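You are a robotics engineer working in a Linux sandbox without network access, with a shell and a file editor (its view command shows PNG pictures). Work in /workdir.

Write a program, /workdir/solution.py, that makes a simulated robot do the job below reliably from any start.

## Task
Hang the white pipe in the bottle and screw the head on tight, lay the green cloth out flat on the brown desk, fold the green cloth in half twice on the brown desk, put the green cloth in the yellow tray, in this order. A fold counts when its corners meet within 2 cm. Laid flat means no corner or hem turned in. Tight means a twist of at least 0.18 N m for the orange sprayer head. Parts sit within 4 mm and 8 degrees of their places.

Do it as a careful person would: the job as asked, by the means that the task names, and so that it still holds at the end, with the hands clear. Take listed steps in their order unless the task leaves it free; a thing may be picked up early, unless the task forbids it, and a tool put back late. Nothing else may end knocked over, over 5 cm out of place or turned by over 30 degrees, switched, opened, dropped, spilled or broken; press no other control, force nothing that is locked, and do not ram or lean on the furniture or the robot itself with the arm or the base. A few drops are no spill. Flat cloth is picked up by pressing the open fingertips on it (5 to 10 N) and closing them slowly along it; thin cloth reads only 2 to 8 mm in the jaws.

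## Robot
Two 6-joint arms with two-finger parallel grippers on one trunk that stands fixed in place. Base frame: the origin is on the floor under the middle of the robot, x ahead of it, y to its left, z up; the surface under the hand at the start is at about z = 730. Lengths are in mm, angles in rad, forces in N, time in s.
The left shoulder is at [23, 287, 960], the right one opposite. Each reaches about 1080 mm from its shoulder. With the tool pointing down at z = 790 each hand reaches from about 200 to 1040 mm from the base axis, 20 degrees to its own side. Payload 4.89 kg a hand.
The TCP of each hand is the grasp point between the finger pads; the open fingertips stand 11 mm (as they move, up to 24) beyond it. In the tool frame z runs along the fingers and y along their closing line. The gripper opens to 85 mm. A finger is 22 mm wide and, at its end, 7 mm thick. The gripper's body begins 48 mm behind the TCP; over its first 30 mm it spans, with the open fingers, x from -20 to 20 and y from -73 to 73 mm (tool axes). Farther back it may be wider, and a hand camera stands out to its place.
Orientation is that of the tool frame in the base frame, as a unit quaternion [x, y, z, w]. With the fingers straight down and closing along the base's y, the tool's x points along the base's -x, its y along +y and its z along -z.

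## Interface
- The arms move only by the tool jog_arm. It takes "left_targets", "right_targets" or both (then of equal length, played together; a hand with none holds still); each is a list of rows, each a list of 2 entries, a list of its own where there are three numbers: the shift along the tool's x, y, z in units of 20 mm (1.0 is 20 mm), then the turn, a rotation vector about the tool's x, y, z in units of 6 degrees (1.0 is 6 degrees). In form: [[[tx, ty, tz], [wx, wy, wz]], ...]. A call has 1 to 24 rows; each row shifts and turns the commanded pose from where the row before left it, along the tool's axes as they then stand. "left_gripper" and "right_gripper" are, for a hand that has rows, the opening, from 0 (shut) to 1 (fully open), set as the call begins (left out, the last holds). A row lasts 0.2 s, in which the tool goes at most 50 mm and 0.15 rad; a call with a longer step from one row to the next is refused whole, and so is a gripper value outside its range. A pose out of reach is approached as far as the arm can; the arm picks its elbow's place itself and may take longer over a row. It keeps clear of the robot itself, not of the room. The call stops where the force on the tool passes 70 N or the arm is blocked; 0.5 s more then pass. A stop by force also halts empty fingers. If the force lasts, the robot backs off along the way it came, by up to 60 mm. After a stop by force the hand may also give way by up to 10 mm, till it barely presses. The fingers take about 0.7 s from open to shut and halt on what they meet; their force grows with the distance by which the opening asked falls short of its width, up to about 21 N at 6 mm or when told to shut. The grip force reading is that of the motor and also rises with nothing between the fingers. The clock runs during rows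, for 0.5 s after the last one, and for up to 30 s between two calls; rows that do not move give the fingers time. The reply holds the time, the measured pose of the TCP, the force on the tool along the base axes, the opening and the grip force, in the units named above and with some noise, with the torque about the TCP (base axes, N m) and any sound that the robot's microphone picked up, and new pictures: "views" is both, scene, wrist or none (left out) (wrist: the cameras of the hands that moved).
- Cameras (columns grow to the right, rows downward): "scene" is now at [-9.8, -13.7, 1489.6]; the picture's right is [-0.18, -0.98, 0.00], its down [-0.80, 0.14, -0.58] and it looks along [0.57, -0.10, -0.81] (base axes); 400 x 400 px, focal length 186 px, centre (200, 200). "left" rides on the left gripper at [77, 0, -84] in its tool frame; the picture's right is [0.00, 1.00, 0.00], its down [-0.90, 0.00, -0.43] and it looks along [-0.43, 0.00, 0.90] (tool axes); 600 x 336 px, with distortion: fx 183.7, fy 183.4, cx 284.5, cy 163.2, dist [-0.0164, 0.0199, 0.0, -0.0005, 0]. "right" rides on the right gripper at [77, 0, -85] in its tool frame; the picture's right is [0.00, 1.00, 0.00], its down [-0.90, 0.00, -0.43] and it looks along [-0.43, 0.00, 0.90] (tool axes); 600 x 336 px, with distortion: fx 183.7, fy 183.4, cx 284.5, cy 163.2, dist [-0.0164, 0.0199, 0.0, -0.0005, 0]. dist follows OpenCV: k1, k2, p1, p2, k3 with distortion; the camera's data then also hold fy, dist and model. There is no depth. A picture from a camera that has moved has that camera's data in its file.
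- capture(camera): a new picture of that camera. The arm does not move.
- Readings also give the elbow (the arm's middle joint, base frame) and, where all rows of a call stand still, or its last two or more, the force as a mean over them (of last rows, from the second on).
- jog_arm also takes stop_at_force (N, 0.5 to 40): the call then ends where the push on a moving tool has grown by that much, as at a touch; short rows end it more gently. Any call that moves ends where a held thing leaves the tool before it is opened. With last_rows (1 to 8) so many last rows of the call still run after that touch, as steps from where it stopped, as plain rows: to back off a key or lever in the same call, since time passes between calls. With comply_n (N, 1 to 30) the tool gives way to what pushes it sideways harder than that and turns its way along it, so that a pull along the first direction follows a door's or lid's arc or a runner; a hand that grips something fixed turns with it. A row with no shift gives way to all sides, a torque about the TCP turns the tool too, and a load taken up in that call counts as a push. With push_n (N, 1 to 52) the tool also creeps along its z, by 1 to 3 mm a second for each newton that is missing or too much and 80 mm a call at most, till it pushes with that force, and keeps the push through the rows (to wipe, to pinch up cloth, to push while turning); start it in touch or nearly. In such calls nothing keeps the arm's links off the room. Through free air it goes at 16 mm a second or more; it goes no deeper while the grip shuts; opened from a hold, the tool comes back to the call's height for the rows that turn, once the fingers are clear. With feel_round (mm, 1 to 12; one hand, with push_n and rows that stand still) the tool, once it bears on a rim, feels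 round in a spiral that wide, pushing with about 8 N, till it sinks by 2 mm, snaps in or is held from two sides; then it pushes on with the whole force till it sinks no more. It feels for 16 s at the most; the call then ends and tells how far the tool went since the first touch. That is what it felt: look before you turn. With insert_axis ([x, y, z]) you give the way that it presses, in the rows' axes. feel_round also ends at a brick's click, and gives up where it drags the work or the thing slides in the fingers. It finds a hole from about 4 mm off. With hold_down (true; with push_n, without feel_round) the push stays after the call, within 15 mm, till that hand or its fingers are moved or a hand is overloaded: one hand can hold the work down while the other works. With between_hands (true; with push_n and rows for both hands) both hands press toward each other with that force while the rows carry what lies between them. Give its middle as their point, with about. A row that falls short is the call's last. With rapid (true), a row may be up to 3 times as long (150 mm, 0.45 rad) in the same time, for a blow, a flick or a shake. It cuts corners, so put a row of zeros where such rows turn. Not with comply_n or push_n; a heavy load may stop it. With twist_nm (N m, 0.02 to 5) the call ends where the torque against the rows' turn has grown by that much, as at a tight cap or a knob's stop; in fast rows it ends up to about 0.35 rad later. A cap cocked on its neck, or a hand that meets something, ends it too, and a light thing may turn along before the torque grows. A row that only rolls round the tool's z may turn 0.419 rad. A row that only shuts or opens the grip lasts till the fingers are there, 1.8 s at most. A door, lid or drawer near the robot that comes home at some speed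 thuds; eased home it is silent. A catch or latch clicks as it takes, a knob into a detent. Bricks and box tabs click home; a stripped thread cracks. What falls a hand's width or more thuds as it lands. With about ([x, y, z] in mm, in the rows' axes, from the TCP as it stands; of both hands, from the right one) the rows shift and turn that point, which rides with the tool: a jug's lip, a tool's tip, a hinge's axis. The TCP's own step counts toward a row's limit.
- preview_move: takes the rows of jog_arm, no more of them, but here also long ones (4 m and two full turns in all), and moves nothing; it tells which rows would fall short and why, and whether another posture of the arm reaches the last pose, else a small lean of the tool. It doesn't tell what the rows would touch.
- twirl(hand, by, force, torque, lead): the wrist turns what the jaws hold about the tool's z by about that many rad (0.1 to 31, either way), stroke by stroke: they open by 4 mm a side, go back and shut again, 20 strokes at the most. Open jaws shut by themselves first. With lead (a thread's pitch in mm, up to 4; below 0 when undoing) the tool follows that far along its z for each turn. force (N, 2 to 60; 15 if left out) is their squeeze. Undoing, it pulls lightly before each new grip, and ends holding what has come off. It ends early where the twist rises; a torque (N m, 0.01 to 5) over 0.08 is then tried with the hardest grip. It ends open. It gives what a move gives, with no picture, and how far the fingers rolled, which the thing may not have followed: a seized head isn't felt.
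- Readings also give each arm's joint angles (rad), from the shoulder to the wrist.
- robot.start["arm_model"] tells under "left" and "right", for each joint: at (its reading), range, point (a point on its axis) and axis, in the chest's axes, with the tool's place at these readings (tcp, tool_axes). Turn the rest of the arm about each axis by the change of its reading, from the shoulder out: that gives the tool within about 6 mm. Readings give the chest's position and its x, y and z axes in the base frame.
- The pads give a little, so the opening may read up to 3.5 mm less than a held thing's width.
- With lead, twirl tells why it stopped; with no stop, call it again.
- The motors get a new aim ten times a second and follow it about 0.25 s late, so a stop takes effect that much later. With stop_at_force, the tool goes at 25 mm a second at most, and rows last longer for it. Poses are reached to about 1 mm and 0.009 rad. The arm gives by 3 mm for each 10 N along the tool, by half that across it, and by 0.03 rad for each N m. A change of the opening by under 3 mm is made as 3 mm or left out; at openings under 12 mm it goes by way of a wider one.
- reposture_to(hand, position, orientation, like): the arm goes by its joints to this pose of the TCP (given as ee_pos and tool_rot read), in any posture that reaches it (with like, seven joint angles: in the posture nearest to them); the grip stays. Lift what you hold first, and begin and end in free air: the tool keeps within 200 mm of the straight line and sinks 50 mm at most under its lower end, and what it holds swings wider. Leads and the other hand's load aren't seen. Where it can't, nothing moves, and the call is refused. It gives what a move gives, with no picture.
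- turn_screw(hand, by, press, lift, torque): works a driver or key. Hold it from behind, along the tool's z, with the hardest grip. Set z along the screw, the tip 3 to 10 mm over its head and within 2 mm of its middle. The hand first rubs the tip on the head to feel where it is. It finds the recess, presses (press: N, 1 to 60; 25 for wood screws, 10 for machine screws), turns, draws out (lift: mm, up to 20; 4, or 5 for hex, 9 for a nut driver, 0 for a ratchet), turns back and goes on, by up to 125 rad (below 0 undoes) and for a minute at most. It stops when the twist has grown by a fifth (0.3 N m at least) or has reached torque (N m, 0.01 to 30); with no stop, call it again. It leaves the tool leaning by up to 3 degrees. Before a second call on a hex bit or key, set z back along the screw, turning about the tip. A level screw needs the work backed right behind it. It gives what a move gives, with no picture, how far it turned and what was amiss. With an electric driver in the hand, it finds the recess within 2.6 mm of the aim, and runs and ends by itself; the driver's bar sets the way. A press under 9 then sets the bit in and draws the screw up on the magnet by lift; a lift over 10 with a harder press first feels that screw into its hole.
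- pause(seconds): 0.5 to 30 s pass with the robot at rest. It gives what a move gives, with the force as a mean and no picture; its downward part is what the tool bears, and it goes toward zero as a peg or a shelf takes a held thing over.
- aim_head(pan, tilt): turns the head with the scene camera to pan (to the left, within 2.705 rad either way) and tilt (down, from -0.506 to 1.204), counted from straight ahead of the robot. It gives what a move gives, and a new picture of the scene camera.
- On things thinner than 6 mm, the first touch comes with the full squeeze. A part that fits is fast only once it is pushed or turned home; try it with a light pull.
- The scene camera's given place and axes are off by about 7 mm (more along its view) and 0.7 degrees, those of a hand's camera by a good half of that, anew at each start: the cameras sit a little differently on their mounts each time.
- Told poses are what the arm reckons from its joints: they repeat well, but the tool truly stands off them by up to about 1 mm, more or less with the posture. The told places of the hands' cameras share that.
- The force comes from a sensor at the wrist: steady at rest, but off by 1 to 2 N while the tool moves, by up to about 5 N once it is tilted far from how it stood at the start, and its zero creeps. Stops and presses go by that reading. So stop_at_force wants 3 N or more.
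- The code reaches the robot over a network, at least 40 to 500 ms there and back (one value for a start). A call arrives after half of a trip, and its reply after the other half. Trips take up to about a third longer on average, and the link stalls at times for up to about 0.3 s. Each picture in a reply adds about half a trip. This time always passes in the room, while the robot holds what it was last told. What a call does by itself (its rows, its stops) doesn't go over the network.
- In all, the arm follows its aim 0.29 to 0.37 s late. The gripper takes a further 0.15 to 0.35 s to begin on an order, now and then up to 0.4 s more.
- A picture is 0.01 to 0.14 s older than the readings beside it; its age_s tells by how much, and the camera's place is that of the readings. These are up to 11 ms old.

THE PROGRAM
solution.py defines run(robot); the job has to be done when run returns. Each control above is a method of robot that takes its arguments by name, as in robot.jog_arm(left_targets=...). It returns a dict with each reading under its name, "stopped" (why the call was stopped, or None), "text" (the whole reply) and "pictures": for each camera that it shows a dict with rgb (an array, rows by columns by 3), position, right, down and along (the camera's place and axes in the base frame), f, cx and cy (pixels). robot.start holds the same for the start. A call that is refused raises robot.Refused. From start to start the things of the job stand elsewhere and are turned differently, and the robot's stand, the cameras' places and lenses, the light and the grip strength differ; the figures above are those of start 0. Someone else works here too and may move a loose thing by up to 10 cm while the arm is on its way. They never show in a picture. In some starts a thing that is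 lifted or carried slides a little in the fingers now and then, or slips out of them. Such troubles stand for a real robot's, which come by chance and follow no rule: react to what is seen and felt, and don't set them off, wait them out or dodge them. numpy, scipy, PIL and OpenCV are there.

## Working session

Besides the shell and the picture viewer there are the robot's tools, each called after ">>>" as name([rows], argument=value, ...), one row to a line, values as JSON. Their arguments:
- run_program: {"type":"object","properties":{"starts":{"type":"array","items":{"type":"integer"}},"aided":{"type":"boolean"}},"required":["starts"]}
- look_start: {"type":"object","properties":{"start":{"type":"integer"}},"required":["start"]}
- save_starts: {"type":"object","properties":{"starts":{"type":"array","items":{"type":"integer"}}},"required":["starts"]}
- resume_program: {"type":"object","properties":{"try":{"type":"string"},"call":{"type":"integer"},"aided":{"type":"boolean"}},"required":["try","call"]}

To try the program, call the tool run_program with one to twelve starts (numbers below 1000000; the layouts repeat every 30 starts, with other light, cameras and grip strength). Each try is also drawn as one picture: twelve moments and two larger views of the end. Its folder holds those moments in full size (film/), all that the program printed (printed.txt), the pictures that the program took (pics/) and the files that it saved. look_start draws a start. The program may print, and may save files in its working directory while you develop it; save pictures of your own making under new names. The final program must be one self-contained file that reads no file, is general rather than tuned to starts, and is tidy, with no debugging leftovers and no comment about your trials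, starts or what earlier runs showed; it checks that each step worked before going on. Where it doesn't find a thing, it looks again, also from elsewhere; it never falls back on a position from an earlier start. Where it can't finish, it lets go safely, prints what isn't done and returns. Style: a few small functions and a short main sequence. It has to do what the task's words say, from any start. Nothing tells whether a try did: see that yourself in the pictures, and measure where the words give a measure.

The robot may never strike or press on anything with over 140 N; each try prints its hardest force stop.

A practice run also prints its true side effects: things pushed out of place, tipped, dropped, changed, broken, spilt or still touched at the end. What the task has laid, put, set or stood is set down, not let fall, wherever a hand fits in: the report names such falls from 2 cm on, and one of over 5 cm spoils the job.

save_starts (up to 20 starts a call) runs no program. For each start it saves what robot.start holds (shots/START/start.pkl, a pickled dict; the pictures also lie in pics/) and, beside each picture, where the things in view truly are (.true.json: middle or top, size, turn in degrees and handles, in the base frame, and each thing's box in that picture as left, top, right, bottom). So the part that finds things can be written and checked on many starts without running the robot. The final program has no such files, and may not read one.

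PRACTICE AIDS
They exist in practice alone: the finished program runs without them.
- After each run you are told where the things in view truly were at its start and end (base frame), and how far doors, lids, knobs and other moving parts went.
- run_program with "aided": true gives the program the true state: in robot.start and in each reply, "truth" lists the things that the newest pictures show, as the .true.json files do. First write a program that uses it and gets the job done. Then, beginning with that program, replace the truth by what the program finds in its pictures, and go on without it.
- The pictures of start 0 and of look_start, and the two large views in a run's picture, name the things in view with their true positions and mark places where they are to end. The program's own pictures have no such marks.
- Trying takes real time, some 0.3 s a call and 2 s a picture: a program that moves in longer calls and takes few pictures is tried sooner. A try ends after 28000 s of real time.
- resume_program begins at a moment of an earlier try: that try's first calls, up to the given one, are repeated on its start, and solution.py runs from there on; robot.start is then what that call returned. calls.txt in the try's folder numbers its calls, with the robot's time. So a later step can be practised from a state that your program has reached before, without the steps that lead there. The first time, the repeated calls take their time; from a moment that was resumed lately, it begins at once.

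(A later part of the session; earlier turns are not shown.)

View /workdir/tmp/m.png

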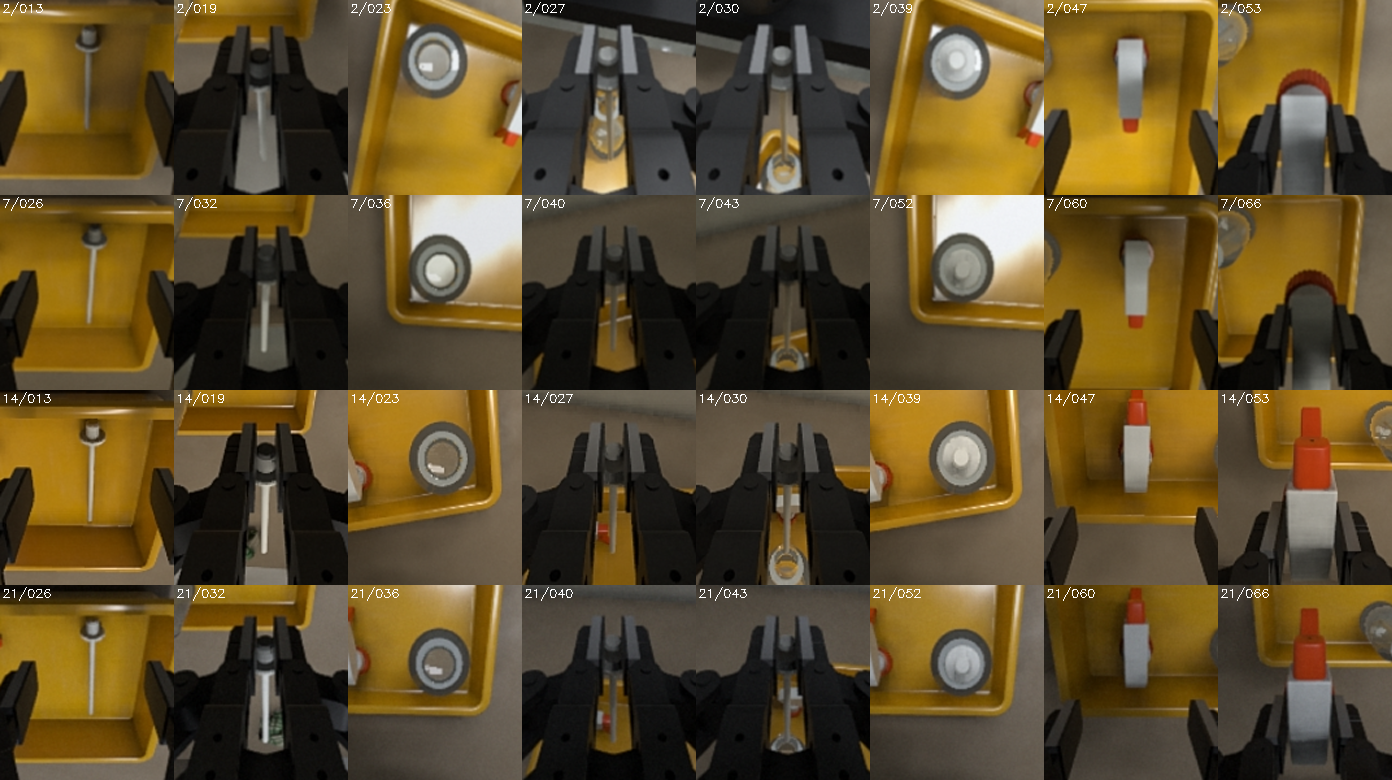

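```bash
cd /workdir/dev; ls -la; cat mk.sh; cat core.py
```

```text
total 388
drwxr-xr-x 2 agent agent 4096 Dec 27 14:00 .
drwxr-xr-x 9 agent agent 4096 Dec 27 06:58 ..
-rw-r--r-- 1 agent agent 1764 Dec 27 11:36 arc.py
-rw-r--r-- 1 agent agent 2433 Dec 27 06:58 base.py
-rw-r--r-- 1 agent agent 6945 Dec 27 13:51 bottle.py
-rw-r--r-- 1 agent agent 1936 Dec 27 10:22 chain.py
-rw-r--r-- 1 agent agent 1976 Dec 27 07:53 cl.py
-rw-r--r-- 1 agent agent 5422 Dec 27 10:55 cloth.py
-rw-r--r-- 1 agent agent 4225 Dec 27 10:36 cloth_old.py
-rw-r--r-- 1 agent agent 8493 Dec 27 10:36 core.py
-rw-r--r-- 1 agent agent 2848 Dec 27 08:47 dbg.py
-rw-r--r-- 1 agent agent 1190 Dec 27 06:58 e1.py
-rw-r--r-- 1 agent agent 1335 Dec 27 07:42 e10.py
-rw-r--r-- 1 agent agent  319 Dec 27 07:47 e11.py
-rw-r--r-- 1 agent agent 1396 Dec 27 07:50 e12.py
-rw-r--r-- 1 agent agent  788 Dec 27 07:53 e13.py
-rw-r--r-- 1 agent agent  520 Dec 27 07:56 e14.py
-rw-r--r-- 1 agent agent  677 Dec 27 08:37 e15.py
-rw-r--r-- 1 agent agent 1132 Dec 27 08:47 e16.py
-rw-r--r-- 1 agent agent  952 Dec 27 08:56 e17.py
-rw-r--r-- 1 agent agent 2939 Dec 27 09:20 e18.py
-rw-r--r-- 1 agent agent 2666 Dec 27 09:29 e19.py
-rw-r--r-- 1 agent agent 1336 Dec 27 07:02 e2.py
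-rw-r--r-- 1 agent agent 2053 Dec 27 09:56 e20.py
-rw-r--r-- 1 agent agent  852 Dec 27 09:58 e21.py
-rw-r--r-- 1 agent agent 4245 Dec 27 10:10 e22.py
-rw-r--r-- 1 agent agent 5700 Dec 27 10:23 e23.py
-rw-r--r-- 1 agent agent 6785 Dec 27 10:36 e24.py
-rw-r--r-- 1 agent agent 7454 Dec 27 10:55 e25.py
-rw-r--r-- 1 agent agent 5382 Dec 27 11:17 e26.py
-rw-r--r-- 1 agent agent 3270 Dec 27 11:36 e27.py
-rw-r--r-- 1 agent agent 5138 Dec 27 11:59 e28.py
-rw-r--r-- 1 agent agent 5120 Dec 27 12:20 e29.py
-rw-r--r-- 1 agent agent 1464 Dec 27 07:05 e3.py
-rw-r--r-- 1 agent agent 5377 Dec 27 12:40 e30.py
-rw-r--r-- 1 agent agent 5235 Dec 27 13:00 e31.py
-rw-r--r-- 1 agent agent 2403 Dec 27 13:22 e32.py
-rw-r--r-- 1 agent agent 1446 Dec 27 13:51 e33.py
-rw-r--r-- 1 agent agent 1505 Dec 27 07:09 e4.py
-rw-r--r-- 1 agent agent 3343 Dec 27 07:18 e5.py
-rw-r--r-- 1 agent agent 1520 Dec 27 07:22 e6.py
-rw-r--r-- 1 agent agent 1107 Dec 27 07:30 e7.py
-rw-r--r-- 1 agent agent  633 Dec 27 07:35 e8.py
-rw-r--r-- 1 agent agent 1382 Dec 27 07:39 e9.py
-rw-r--r-- 1 agent agent  657 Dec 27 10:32 ends.py
-rw-r--r-- 1 agent agent 4744 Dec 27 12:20 flat.py
-rw-r--r-- 1 agent agent 4415 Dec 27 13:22 fold.py
-rw-r--r-- 1 agent agent 1075 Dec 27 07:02 kin_test.py
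-rwxr-xr-x 1 agent agent  145 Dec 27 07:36 last.sh
-rwxr-xr-x 1 agent agent  353 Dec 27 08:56 lg.sh
-rw-r--r-- 1 agent agent 1261 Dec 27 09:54 mix.py
-rwxr-xr-x 1 agent agent   93 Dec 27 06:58 mk.sh
-rwxr-xr-x 1 agent agent  813 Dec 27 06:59 mont.py
-rwxr-xr-x 1 agent agent 1443 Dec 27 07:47 ortho.py
-rwxr-xr-x 1 agent agent  204 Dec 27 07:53 pics.sh
-rw-r--r-- 1 agent agent 1052 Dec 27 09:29 pre.py
-rw-r--r-- 1 agent agent  924 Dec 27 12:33 raw.py
-rw-r--r-- 1 agent agent 7816 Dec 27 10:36 see.py
-rw-r--r-- 1 agent agent 1050 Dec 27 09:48 seq.py
-rwxr-xr-x 1 agent agent 1569 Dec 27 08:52 sheet.py
-rwxr-xr-x 1 agent agent  288 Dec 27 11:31 sq.sh
-rw-r--r-- 1 agent agent 1075 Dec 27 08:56 t_c.py
-rw-r--r-- 1 agent agent 2141 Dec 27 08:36 t_cal.py
-rw-r--r-- 1 agent agent 1994 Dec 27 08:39 t_cal2.py
-rw-r--r-- 1 agent agent 2809 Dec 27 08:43 t_cal3.py
-rw-r--r-- 1 agent agent 1039 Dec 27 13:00 t_f.py
-rw-r--r-- 1 agent agent 1196 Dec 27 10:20 t_first.py
-rw-r--r-- 1 agent agent 1055 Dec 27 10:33 t_flat.py
-rw-r--r-- 1 agent agent  575 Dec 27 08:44 t_g.py
-rw-r--r-- 1 agent agent 1081 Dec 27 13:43 t_h.py
-rw-r--r-- 1 agent agent 1129 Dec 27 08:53 t_p.py
-rw-r--r-- 1 agent agent  598 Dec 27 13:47 t_r.py
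-rw-r--r-- 1 agent agent  489 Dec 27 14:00 t_u.py
-rw-r--r-- 1 agent agent  662 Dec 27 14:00 t_v.py
-rw-r--r-- 1 agent agent 1630 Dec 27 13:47 tlib.py
-rw-r--r-- 1 agent agent 1052 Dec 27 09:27 top.py
-rw-r--r-- 1 agent agent  849 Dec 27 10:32 zc.py
#!/bin/bash
cd /workdir/dev; cat "$@" > ../solution.py; python3 -m py_compile ../solution.py
from collections import namedtuple
from itertools import combinations

import cv2
import numpy as np
from scipy import ndimage
from scipy.optimize import least_squares
from scipy.spatial.transform import Rotation as Rot

UP = np.array([0.0, 0.0, 1.0])
HANDS = ("left", "right")
SIDE = {"left": 1, "right": -1}
STILL = [[0, 0, 0], [0, 0, 0]]
CAMERA_AT = np.array([77.0, 0.0, -84.5])
CAMERA_PITCH = 0.444


class Trouble(Exception):
    """A step that could not be done."""


def unit(v):
    v = np.asarray(v, float)
    return v / max(np.linalg.norm(v), 1e-9)


def dist(a, b):
    return float(np.linalg.norm(np.subtract(a, b)))


def way(angle):
    return np.array([np.cos(angle), np.sin(angle), 0.0])


def bearing(v):
    return float(np.arctan2(v[1], v[0]))


def normal(direction):
    return np.cross(UP, direction)


def wrap(angle):
    return (angle + np.pi) % (2 * np.pi) - np.pi


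def at(p, z):
    return np.array([p[0], p[1], z], float)


def turn(rotvec):
    return Rot.from_rotvec(rotvec).as_matrix()


def tool_down(heading, lean=(0, 0, 0)):
    """Fingers down, camera side towards `heading`; the wrist then leans over by the level vector `lean` (rad)."""
    return turn(np.cross(UP, lean)) @ np.column_stack([way(heading), -way(heading + np.pi / 2), -UP])


def heading_and_lean(R):
    """The inverse of tool_down."""
    back = -R[:, 2]
    lean = unit(back * [1, 1, 0]) * np.arccos(np.clip(back[2], -1, 1))
    return bearing(turn(-np.cross(UP, lean)) @ R[:, 0]), lean


def posture(hand, p, R):
    """For a tool pose: the arm's stretch, its last two joint angles, and the wrist's and forearm's ends."""
    base = np.array([60.0, 420.0 * SIDE[hand], 960.0])
    wrist = p - 242 * R[:, 2]
    w = wrist - base
    swing = bearing(w) + SIDE[hand] * np.arcsin(min(134 / np.hypot(w[0], w[1]), 1))
    across = way(swing + np.pi / 2)
    link = unit(np.cross(R[:, 2], across))
    forearm = wrist - 100 * link + 127 * SIDE[hand] * across
    roll = np.arctan2(np.cross(-link, R[:, 0]) @ R[:, 2], -link @ R[:, 0])
    return dist(forearm, base), np.arccos(np.clip(R[:, 2] @ across, -1, 1)), roll, wrist, forearm


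def reachable(hand, p, R):
    stretch, bend, roll, _, _ = posture(hand, p, R)
    return 230 < stretch < 800 and 0.3 < bend < np.pi - 0.3 and abs(roll) < 2.9


def glide(hand, start, end, n):
    """n poses from start to end, rolling the way that keeps the wrist inside its range."""
    (p0, R0), (p1, R1) = start, end
    (h0, lean0), (h1, lean1) = heading_and_lean(R0), heading_and_lean(R1)
    roll = posture(hand, p0, R0)[2] - posture(hand, p1, R1)[2]
    h1 = h0 + roll + wrap(h1 - h0 - roll)
    return [(p0 + (p1 - p0) * s, tool_down(h0 + (h1 - h0) * s, lean0 + (lean1 - lean0) * s))
            for s in np.arange(1, n + 1) / n]


def to_rows(start, poses):
    rows = []
    for (p0, R0), (p1, R1) in zip([start] + poses, poses):
        rows.append([(R0.T @ (p1 - p0) / 20).tolist(),
                     (Rot.from_matrix(R0.T @ R1).as_rotvec(degrees=True) / 6).tolist()])
    return rows


class Rig:
    """The robot with its newest readings, moved by poses in the base frame."""

    def __init__(self, robot):
        self.robot = robot
        self.now = robot.start
        self.camera_shift = {hand: np.zeros(3) for hand in HANDS}

    def pose(self, hand):
        return np.array(self.now[hand + "_ee_pos"]), Rot.from_quat(self.now[hand + "_tool_rot"]).as_matrix()

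    def width(self, hand):
        return self.now[hand + "_width"]

    def force(self, hand):
        return np.array(self.now[hand + "_ft_force"])

    def jog(self, rows, grip=None, **options):
        """Plays {hand: rows}; tells whether they ran to their end."""
        for hand, mm in (grip or {}).items():
            options[hand + "_gripper"] = float(np.clip(mm / 85, 0, 1))
        for first in range(0, len(next(iter(rows.values()))), 24):
            targets = {hand + "_targets": r[first:first + 24] for hand, r in rows.items()}
            self.now = self.robot.jog_arm(**targets, **options)
            if self.now["stopped"]:
                return False
        return True

    def travel(self, routes, step=40, grip=None, **options):
        """Moves the hands together through {hand: [(position, rotation or None), ...]}."""
        poses = {hand: [self.pose(hand)] for hand in routes}
        for goals in zip(*routes.values()):
            legs, n = {}, 1
            for hand, (p, R) in zip(routes, goals):
                start = poses[hand][-1]
                legs[hand] = start, (np.asarray(p, float), start[1] if R is None else R)
                probe = np.array(to_rows(start, glide(hand, *legs[hand], 12)))
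                shift, spin = 12 * np.linalg.norm(probe, axis=2).max(axis=0)
                n = max(n, int(np.ceil(max(shift * 20 / step, spin / 1.35))))
            for hand in routes:
                poses[hand] += glide(hand, *legs[hand], n)
        return self.jog({hand: to_rows(p[0], p[1:]) for hand, p in poses.items()}, grip, **options)

    def go(self, hand, p, R=None, grip=None, **options):
        return self.travel({hand: [(p, R)]}, grip=None if grip is None else {hand: grip}, **options)

    def shift(self, hand, by, **options):
        return self.go(hand, self.pose(hand)[0] + by, **options)

    def settle(self, hand, p, R, grip=None):
        """Goes to a pose and takes out what is left of the error."""
        self.go(hand, p, R, grip)
        self.go(hand, p, R)

    def grip(self, hand, mm, rows=1, **options):
        self.jog({hand: [STILL] * rows}, {hand: mm}, **options)
        return self.width(hand)

    def look(self, hand):
        p, R = self.pose(hand)
        view = View(self.robot.capture(camera=hand)["pictures"][hand], R @ self.camera_shift[hand])
        for part in gripper_parts(self.width(hand)):
            view.hide(p + part @ R.T)
        return view

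    def look_from(self, hand, eye, heading, pitch=0.0, grip=None):
        self.go(hand, *camera_pose(eye, heading, pitch), grip=grip)
        return self.look(hand)


def gripper_parts(opening):
    """Corner points of both fingers and the palm (tool frame)."""
    y, tip = opening / 2, 25 - 14 * (opening / 85) ** 3
    finger = np.array([[x, a, z] for x in (-14, 14) for a, z in
                       ((y - 2, tip), (y + 11, tip), (y + 40, tip - 52), (80, -62), (y - 4, -45))])
    return finger, finger * [1, -1, 1], lattice([-38, 38], [-45, 45], [-55, -70])


def camera_pose(eye, heading, pitch=0.0):
    """The tool pose that puts its camera at `eye`, looking `pitch` away from straight down."""
    R = tool_down(heading, way(heading) * (pitch - CAMERA_PITCH))
    return np.asarray(eye, float) - R @ CAMERA_AT, R


class View:
    """A picture and the geometry of its camera."""

    def __init__(self, picture, shift=0.0):
        self.rgb = np.asarray(picture["rgb"])
        self.eye = np.array(picture["position"], float) + shift
        self.axes = np.array([picture["right"], picture["down"], picture["along"]], float)
        f = picture["f"]
        self.K = np.array([[f, 0, picture["cx"]], [0, picture.get("fy", f), picture["cy"]], [0, 0, 1]])
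        self.lens = np.array(picture.get("dist", np.zeros(5)), float)
        self.clear = np.ones(self.rgb.shape[:2], np.float32)

    def pixels(self, points):
        c = (np.asarray(points, float) - self.eye) @ self.axes.T
        depth = np.maximum(c[..., 2], 1e-3)
        x, y = c[..., 0] / depth, c[..., 1] / depth
        k1, k2, p1, p2, k3 = self.lens
        r2 = np.minimum(x * x + y * y, 5.0)
        gain = 1 + r2 * (k1 + r2 * (k2 + r2 * k3))
        x, y = x * gain + 2 * p1 * x * y + p2 * (r2 + 2 * x * x), y * gain + p1 * (r2 + 2 * y * y) + 2 * p2 * x * y
        return np.stack([self.K[0, 0] * x + self.K[0, 2], self.K[1, 1] * y + self.K[1, 2]], -1)

    def hide(self, points):
        cv2.fillConvexPoly(self.clear, cv2.convexHull(self.pixels(points).astype(np.int32)), 0)

    def rays(self, pixels):
        xy = cv2.undistortPoints(np.asarray(pixels, float).reshape(-1, 1, 2), self.K, self.lens)[:, 0]
        return np.column_stack([xy, np.ones(len(xy))]) @ self.axes

    def on_plane(self, pixels, z):
        rays = self.rays(pixels)
        return self.eye + rays * ((z - self.eye[2]) / rays[:, 2])[:, None]

    def sample(self, points, image=None):
        uv = np.clip(self.pixels(points), -1e4, 1e4).astype(np.float32)
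        return cv2.remap(self.rgb if image is None else image, uv[..., 0], uv[..., 1], cv2.INTER_LINEAR)
```

```bash
cd /workdir/dev; cat see.py
```

```text
# ---- Seeing

DESK = 730.0


def smooth(image, sigma):
    return cv2.GaussianBlur(np.asarray(image, np.float32), (0, 0), sigma)


def disc(radius):
    return cv2.getStructuringElement(cv2.MORPH_ELLIPSE, (2 * radius + 1,) * 2)


def lattice(*axes):
    return np.stack(np.meshgrid(*axes, indexing="ij"), -1).reshape(-1, len(axes))


def climb(score, start, steps, rounds=4):
    """The parameters near `start` with the best score; `score` rates many rows of parameters at once."""
    best, steps = np.array(start, float), np.array(steps, float)
    for _ in range(rounds):
        trials = best + lattice(*[np.arange(-3, 4)] * len(best)) * steps
        scores = score(trials)
        best, steps = trials[np.argmax(scores)], steps / 2.5
    return best, float(scores.max())


def finger_outline(margin):
    """Points along the edges of both open finger pads, `margin` outside them (tool frame)."""
    x, y, z = 11 + margin, 42.5 - margin, 7.5 + margin
    edges = [([x, 44, z], [x, 47.5, z]), ([9, y, z], [-9, y, z]), ([-x, y, 5], [-x, y, -19])]
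    half = np.vstack([np.linspace(a, b, 10) for a, b in edges])
    return np.vstack([half, half * [1, -1, 1]])


def camera_error(view, p, R):
    """How far the camera sits off its told place (tool frame), from where the open fingers show."""
    light = np.log(smooth(view.rgb.mean(2), 0.6) + 8)

    def contrast(shifts, margin=0.7, cap=2.0):
        outer, inner = (view.sample(p + (finger_outline(m) - shifts[:, None]) @ R.T, light) for m in (margin, -margin))
        return np.minimum(outer - inner, cap).mean(1)

    trials = lattice(np.arange(-11, 12), np.arange(-11, 12), np.arange(-18, 19, 1.5))
    return climb(contrast, trials[np.argmax(contrast(trials, 1.2, 0.5))], [0.5, 0.5, 0.8])[0]


class Plan:
    """A level square of the room as a view shows it from above; rows run along x, columns along y."""

    def __init__(self, view, centre, half, z, pitch):
        self.origin, self.pitch = at(centre, z) - [half, half, 0], pitch
        n = int(2 * half / pitch) + 1
        self.points = self.place(np.indices((n, n)).transpose(1, 2, 0))
        self.rgb = view.sample(self.points).astype(np.float32)
        self.seen = view.sample(self.points, view.clear) > 0.99

    def place(self, cells):
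        cells = np.asarray(cells, float)
        return self.origin + np.concatenate([cells, 0 * cells[..., :1]], -1) * self.pitch

    def read(self, image, points):
        cells = (np.asarray(points)[..., :2] - self.origin[:2]) / self.pitch
        return ndimage.map_coordinates(image, np.moveaxis(cells, -1, 0), order=1, output=np.float32)


def placed(shape, poses):
    """The flat points of `shape` moved by each of the poses (x, y, angle)."""
    c, s = np.cos(poses[:, 2:3]), np.sin(poses[:, 2:3])
    u, v = np.transpose(shape)[:2]
    return np.stack([poses[:, :1] + c * u - s * v, poses[:, 1:2] + s * u + c * v], -1)


def likeness(samples, pattern):
    """The correlation of each row of samples with a pattern."""
    samples = samples - samples.mean(-1, keepdims=True)
    return samples @ unit(pattern - pattern.mean()) / (np.linalg.norm(samples, axis=-1) + 1e-6)


Corner = namedtuple("Corner", "fit place sides")
Box = namedtuple("Box", "middle ahead left depth width")


class Cloth:
    """The cloth as one view shows it: the desk points it covers, and those of its own corners that lie open."""

    def __init__(self, view, around):
        self.plan = plan = Plan(view, around, 330, DESK + 2, 2.0)
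        rgb = smooth(plan.rgb, 0.5) + 4
        green, blue = np.log(rgb[..., 1] / rgb[..., 0]), np.log(rgb[..., 2] / rgb[..., 0])
        plain = plan.seen & (green < np.median(green[plan.seen]))
        green, blue = green - np.median(green[plain]), blue - np.median(blue[plain])
        green = (green - 0.6 * np.maximum(smooth(blue, 1), 0)) * plan.seen
        strong = smooth(green, 1.5) > 0.15
        self.found = strong.sum() > 150
        if self.found:
            self.green = green / np.percentile(green[strong], 80)
            self.mask = self.outline()
            self.points = plan.place(np.argwhere(self.mask))
            self.middle = self.points.mean(0)
            self.hull = cv2.convexHull(self.points[:, :2].astype(np.float32))

    def outline(self):
        mask = cv2.morphologyEx((smooth(self.green, 0.7) > 0.3).astype(np.uint8), cv2.MORPH_CLOSE, disc(3))
        labels, n = ndimage.label(mask)
        weight = ndimage.sum(self.green > 0.6, labels, np.arange(1, n + 1))
        near = np.unique(labels[ndimage.distance_transform_edt(labels != 1 + np.argmax(weight)) < 42])
        mask = np.isin(labels, [k for k in near if k and weight[k - 1] > 15]).astype(np.uint8)
        return cv2.morphologyEx(mask, cv2.MORPH_CLOSE, disc(36))

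    def corner_fit(self, poses, mirror):
        """How well the plaid fits a corner at each pose, the angle being that of the short side."""
        inside = lattice(np.arange(2, 48, 3.0), np.arange(2, 50, 3.0))
        rim = np.array([p for a in range(-8, 45, 6) for b in (-5, -11) for p in ((a, b), (b, a))])
        u, v = inside.T
        plaid = 0.7 * np.cos(2 * np.pi * (u - 15.5) / 16.3) * (u > 6) - np.cos(2 * np.pi * (v - 1.5) / 13.5)
        cloth, desk = (self.plan.read(self.green, placed(s * [1, mirror], poses)) for s in (inside, rim))
        return likeness(cloth, plaid) - 2 * np.maximum(desk - 0.1, 0).mean(1)

    def corners(self):
        """The open corners, best first, each with the ways along its short and its long side."""
        found = []
        edge = max(cv2.findContours(self.mask, cv2.RETR_EXTERNAL, cv2.CHAIN_APPROX_NONE)[0], key=len)
        for point in self.plan.place(cv2.approxPolyDP(edge, 4, True)[:, 0, ::-1]):
            near = self.points[np.linalg.norm(self.points - point, axis=1) < 35]
            if len(near) > 420:
                continue
            for mirror in (1, -1):
                angle = bearing(near.mean(0) - point) - mirror * np.pi / 4
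                trials = [*point[:2], angle] + lattice(*[np.arange(-12, 13, 3)] * 2, np.arange(-0.5, 0.55, 0.125))
                start = trials[np.argmax(self.corner_fit(trials, mirror))]
                pose, fit = climb(lambda poses: self.corner_fit(poses, mirror), start, [0.8, 0.8, 0.03], 1)
                corner = Corner(fit, at(pose, DESK), (way(pose[2]), way(pose[2] + mirror * np.pi / 2)))
                if not self.surrounds(corner.place + 15 * corner.sides[0] - 25 * corner.sides[1]):
                    found.append(corner)
        found.sort(key=lambda corner: -corner.fit)
        return [c for k, c in enumerate(found) if c.fit > 0.3 and all(dist(c.place, b.place) > 35 for b in found[:k])]

    def surrounds(self, point):
        return cv2.pointPolygonTest(self.hull, (float(point[0]), float(point[1])), False) > 0

    def tip(self, direction):
        """The outermost point of the cloth in a direction, and the way from there into the cloth."""
        reach = self.points @ direction
        tip = self.points[reach > reach.max() - 2].mean(0)
        return tip, unit(self.points[np.linalg.norm(self.points - tip, axis=1) < 45].mean(0) - tip)

    def box(self):
        """The smallest rectangle round the cloth."""
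        centre, (depth, width), degrees = cv2.minAreaRect(self.hull)
        ahead = way(np.radians(degrees))
        if abs(ahead[0]) < abs(ahead[1]):
            ahead, depth, width = normal(ahead), width, depth
        ahead = ahead * np.sign(ahead[0])
        return Box(at(centre, DESK), ahead, normal(ahead), depth, width)

    def gaps(self):
        """How far the cloth stays from each corner of its box."""
        return [np.linalg.norm(self.points[:, :2] - p, axis=1).min() for p in cv2.boxPoints(cv2.minAreaRect(self.hull))]

    def area(self):
        return len(self.points) * self.plan.pitch ** 2
```

```bash
cd /workdir/dev; cat cloth.py dbg.py pre.py
```

```text
# ---- The cloth

SIDES = (276.0, 314.0)
TOUCH = DESK + 25
X, Y = way(0), way(np.pi / 2)
PARK = {"left": ([430, 480, 1100], tool_down(np.pi)), "right": ([430, -300, 1100], tool_down(np.pi))}


def across(direction, prefer=np.pi):
    """The tool rotation whose jaws close along a level direction."""
    heading = bearing(direction) + np.pi / 2
    return tool_down(min((heading, heading + np.pi), key=lambda h: abs(wrap(h - prefer))))


def turned(R, was, becomes):
    return turn(UP * wrap(bearing(becomes) - bearing(was))) @ R


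def survey(rig, around, height=420, hand="left"):
    return Cloth(rig.look_from(hand, at(around, DESK + height), np.pi, 0.25, grip=85), around)


def touch_down(rig, spots, opening):
    """Sets the fingertips on the cloth at {hand: (point, rotation)}."""
    rig.travel({h: [(at(rig.pose(h)[0], max(rig.pose(h)[0][2], 860)), None), (at(p, 860), R), (at(p, TOUCH + 22), R)]
                for h, (p, R) in spots.items()}, grip={h: opening for h in spots})
    for hand, (p, R) in spots.items():
        rig.go(hand, at(p, TOUCH - 12), R, step=4, stop_at_force=4)


def lift(rig, hands, height=90):
    rig.travel({h: [(rig.pose(h)[0] + height * UP, None)] for h in hands})


def drag(rig, spots, by):
    """Slides the cloth along the desk under the shut fingers."""
    touch_down(rig, spots, 0)
    rig.travel({h: [(rig.pose(h)[0] + by, None)] for h in spots}, step=12, push_n=4)
    lift(rig, spots)


def pinch(rig, hand, p, R, opening=42, press=7):
    """Pinches up the cloth; tells whether the hand holds it."""
    touch_down(rig, {hand: (p, R)}, opening)
    rig.grip(hand, 0, 5, push_n=press)
    rig.go(hand, rig.pose(hand)[0] + 8 * UP, grip=0, step=4)
    return rig.width(hand) > 0.5


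def let_go(rig, hands, opening=50):
    rig.jog({h: [STILL] * 2 for h in hands}, {h: opening for h in hands})
    lift(rig, hands)


def trail(rig, y, R):
    """Lets the cloth hang from the left hand and draws it out along the desk."""
    path = [(-150, 430), (-130, 380), (30, 275), (160, 140), (235, 40)]
    rig.travel({"left": [(at(rig.pose("left")[0], 900), None)] + [([510, y + s, TOUCH + z], R) for s, z in path]}, step=28)


def hold_up(rig, turns, middle, span):
    """Lifts the cloth with both hands to `middle` and pulls it taut along y, by `span` at most; tells the span."""
    (left, _), (right, _) = starts = [rig.pose(h) for h in HANDS]
    half, centre = min(dist(left, right), span) * 0.47, (left + right) / 2
    swing, routes = bearing(left - right), {}
    for hand, start in zip(HANDS, starts):
        routes[hand] = [(at(centre, 0.3 * centre[2] + 0.7 * middle[2]) + SIDE[hand] * half * way(swing), None)]
        for s, (p, R) in zip((1 / 3, 2 / 3, 1), glide(hand, (at(centre, middle[2]), start[1]), (middle, turns[hand]), 3)):
            routes[hand].append((p + SIDE[hand] * half * way(swing + s * wrap(np.pi / 2 - swing)), R))
    rig.travel(routes, step=25)
    if not rig.travel({h: [(middle + SIDE[h] * span / 2 * Y, None)] for h in HANDS}, step=3, stop_at_force=3):
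        span = dist(rig.pose("left")[0], rig.pose("right")[0]) - 6
        rig.travel({h: [(middle + SIDE[h] * span / 2 * Y, None)] for h in HANDS})
    return span


def swing_rows(length):
    return np.array([(-145, 0), (140, -50), (105, -105), (80, -110), (40, -30)]) * [min(1, length / 220 + 0.1), (length - 5) / 295]


def fling(rig, hands, direction, length):
    """Swings the hanging cloth down so that it lands stretched out behind the hands."""
    ends = {h: at(rig.pose(h)[0] + (swing_rows(length)[:, 0].sum() + 30) * direction, TOUCH + 4) for h in hands}
    rig.jog({h: [[(rig.pose(h)[1].T @ (s * direction + z * UP) / 20).tolist(), [0, 0, 0]] for s, z in swing_rows(length)] for h in hands},
            rapid=True)
    rig.travel({h: [(p - 8 * direction + 5 * UP, None), (p, None)] for h, p in ends.items()}, step=15)


def fling_both(rig, y, turns, span, length, ahead, end=None):
    end = end or (740 if ahead > 0 else 380)
    span = hold_up(rig, turns, np.array([end - ahead * (swing_rows(length)[:, 0].sum() + 30), y, TOUCH + length + 30]), span)
    log('span', span)
    fling(rig, HANDS, ahead * X, length)
    return span


def hem_spot(cloth, corner, k, gap):
    """The place to pinch a corner's side k, `gap` from the corner, and how far the hem strays from that side."""
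    along, inward = corner.sides[k], corner.sides[1 - k]
    offsets = cloth.points - corner.place
    stray = []
    for s in (gap - 18, gap, gap + 18):
        depth = offsets[abs(offsets @ along - s) < 4] @ inward
        stray.append(depth.min() if len(depth) else 99)
    return corner.place + gap * along + (np.clip(stray[1], -15, 15) + 15) * inward, np.abs(stray).max()


def open_edges(corners):
    """The pairs of corners that share a side, best first: (corner for the left hand, for the right, side)."""
    pairs = []
    for pair in combinations([c for c in corners if c.fit > 0.5], 2):
        a, b = sorted(pair, key=lambda c: -c.place[1])
        chord = b.place - a.place
        for k in (0, 1):
            straight = min(a.sides[k] @ unit(chord), -b.sides[k] @ unit(chord))
            if straight > 0.8 and -60 < np.linalg.norm(chord) - SIDES[k] < 20 and a.sides[1 - k] @ b.sides[1 - k] > 0:
                pairs.append((a.fit + b.fit + straight + 0.3 * abs(unit(chord)[1]), (a, b, k)))
    return [pair for _, pair in sorted(pairs, key=lambda pair: -pair[0])]
import pickle, os, sys, time, traceback
def things(r):
    return {x['name']: x for x in r.get('truth') or []}
def fmt(x):
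    if isinstance(x, np.ndarray): return str(np.round(x, 1).tolist())
    if isinstance(x, (float, np.floating)): return '%.2f' % x
    return str(x)
def log(*a):
    with open('log.txt', 'a') as f: print(*[fmt(x) for x in a], file=f)
def extra(r):
    return [l[:200] for l in r['text'].split('\n') if not l.startswith(('left_', 'right_', 'chest', 'head pan', 't:', 'right joints', 'left joints', 'stops so far'))]
def truth_line(r):
    T = things(r); out = []
    for k in ('small bottle', 'suction pipe', 'orange sprayer head', 'yellow tray'):
        if k in T: out.append('%s %s y%d t%d' % (k.split()[-1], [int(v) for v in T[k]['centre']], T[k]['yaw'], T[k]['tilt']))
    c = T.get('green cloth')
    if c: out.append('cloth %s %.2f top %d' % ([[int(v) for v in p] for p in c['own_corners']], c['lies_open'], c['top_z']))
    return out
class Spy:
    def __init__(s, robot):
        s.r = robot; s.start = robot.start; s.Refused = robot.Refused; s.n = 0; s.seen = {}; s.last = robot.start; s.truth = things(robot.start)
    def __getattr__(s, name):
        def call(**kw):
            r = getattr(s.r, name)(**kw); s.n += 1
            f = sys._getframe(1); who = []
            while f is not None:
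                if f.f_code.co_filename.endswith('solution.py') and f.f_code.co_name not in ('jog', 'travel', 'go', 'shift', 'run', 'look', 'main', '<listcomp>'): who.append(f.f_code.co_name)
                f = f.f_back
            who = '<'.join(who[:3])
            s.truth.update(things(r))
            if name == 'capture':
                cam = kw['camera']
                pickle.dump(dict(pic=r['pictures'][cam], truth=things(r), who=who, cam=cam, **({'shift': s.rig.camera_shift[cam]} if getattr(s.__dict__.get('rig'), 'camera_shift', {}).get(cam, np.zeros(1)).any() else {}), now={k: v for k, v in s.last.items() if k.startswith(('left_', 'right_'))}), open('c%03d.pkl' % s.n, 'wb'))
                log('#%d' % s.n, 'capture', cam, who)
            elif 't' in r and 'left_ee_pos' in r:
                s.last = r
                hs = [h for h in HANDS if h + '_targets' in kw or kw.get('hand') == h]
                log('#%d' % s.n, 't%.0f' % r['t'], who, {k: v for k, v in kw.items() if not k.endswith('_targets')} or '', *['%s %s F%s Tz%.2f w%.1f g%.0f' % (h[0], r[h + '_ee_pos'], [round(v) for v in r[h + '_ft_force']], r[h + '_torque'][2], r[h + '_width'], r[h + '_grasp_force']) for h in hs], *extra(r))
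            else: log('#%d' % s.n, name, who, r['text'][:300].replace('\n', ' | '))
            new = [l for l in truth_line(r) if s.seen.get(l.split()[0]) != l]
            for l in new: s.seen[l.split()[0]] = l
            if new: log('      =', *new)
            return r
        return call

def begin(robot):
    robot = Spy(robot); rig = Rig(robot); robot.rig = rig
    if 'left' in robot.start.get('pictures', {}) and robot.start['t'] == 0:
        for h in HANDS: rig.camera_shift[h] = camera_error(View(robot.start['pictures'][h]), *rig.pose(h))
    else:
        for h in HANDS:
            if rig.width(h) > 80: rig.camera_shift[h] = camera_error(rig.look(h), *rig.pose(h))
    log('shift', *rig.camera_shift.values())
    return robot, rig
def work_y(robot):
    t = robot.truth['yellow tray']; a = np.radians(t['yaw'])
    return max(t['centre'][1] + 135 * abs(np.sin(a)) + 113 * abs(np.cos(a)) + 210, 70)
LAY = [(594,196),(634,144),(540,185),(583,212),(713,280),(691,148),(584,294),(571,212),(707,222),(602,219),(635,299),(595,271),(639,293),(632,118),(648,342),(657,351),(589,209),(645,240),(617,284),(713,117),(683,246),(615,275),(502,239),(662,330),(652,204),(691,235),(582,201),(584,170),(624,182),(563,337)]
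def layout(robot):
    c = robot.truth['green cloth']['centre']
    return int(np.argmin([dist(c[:2], p) for p in LAY]))
```

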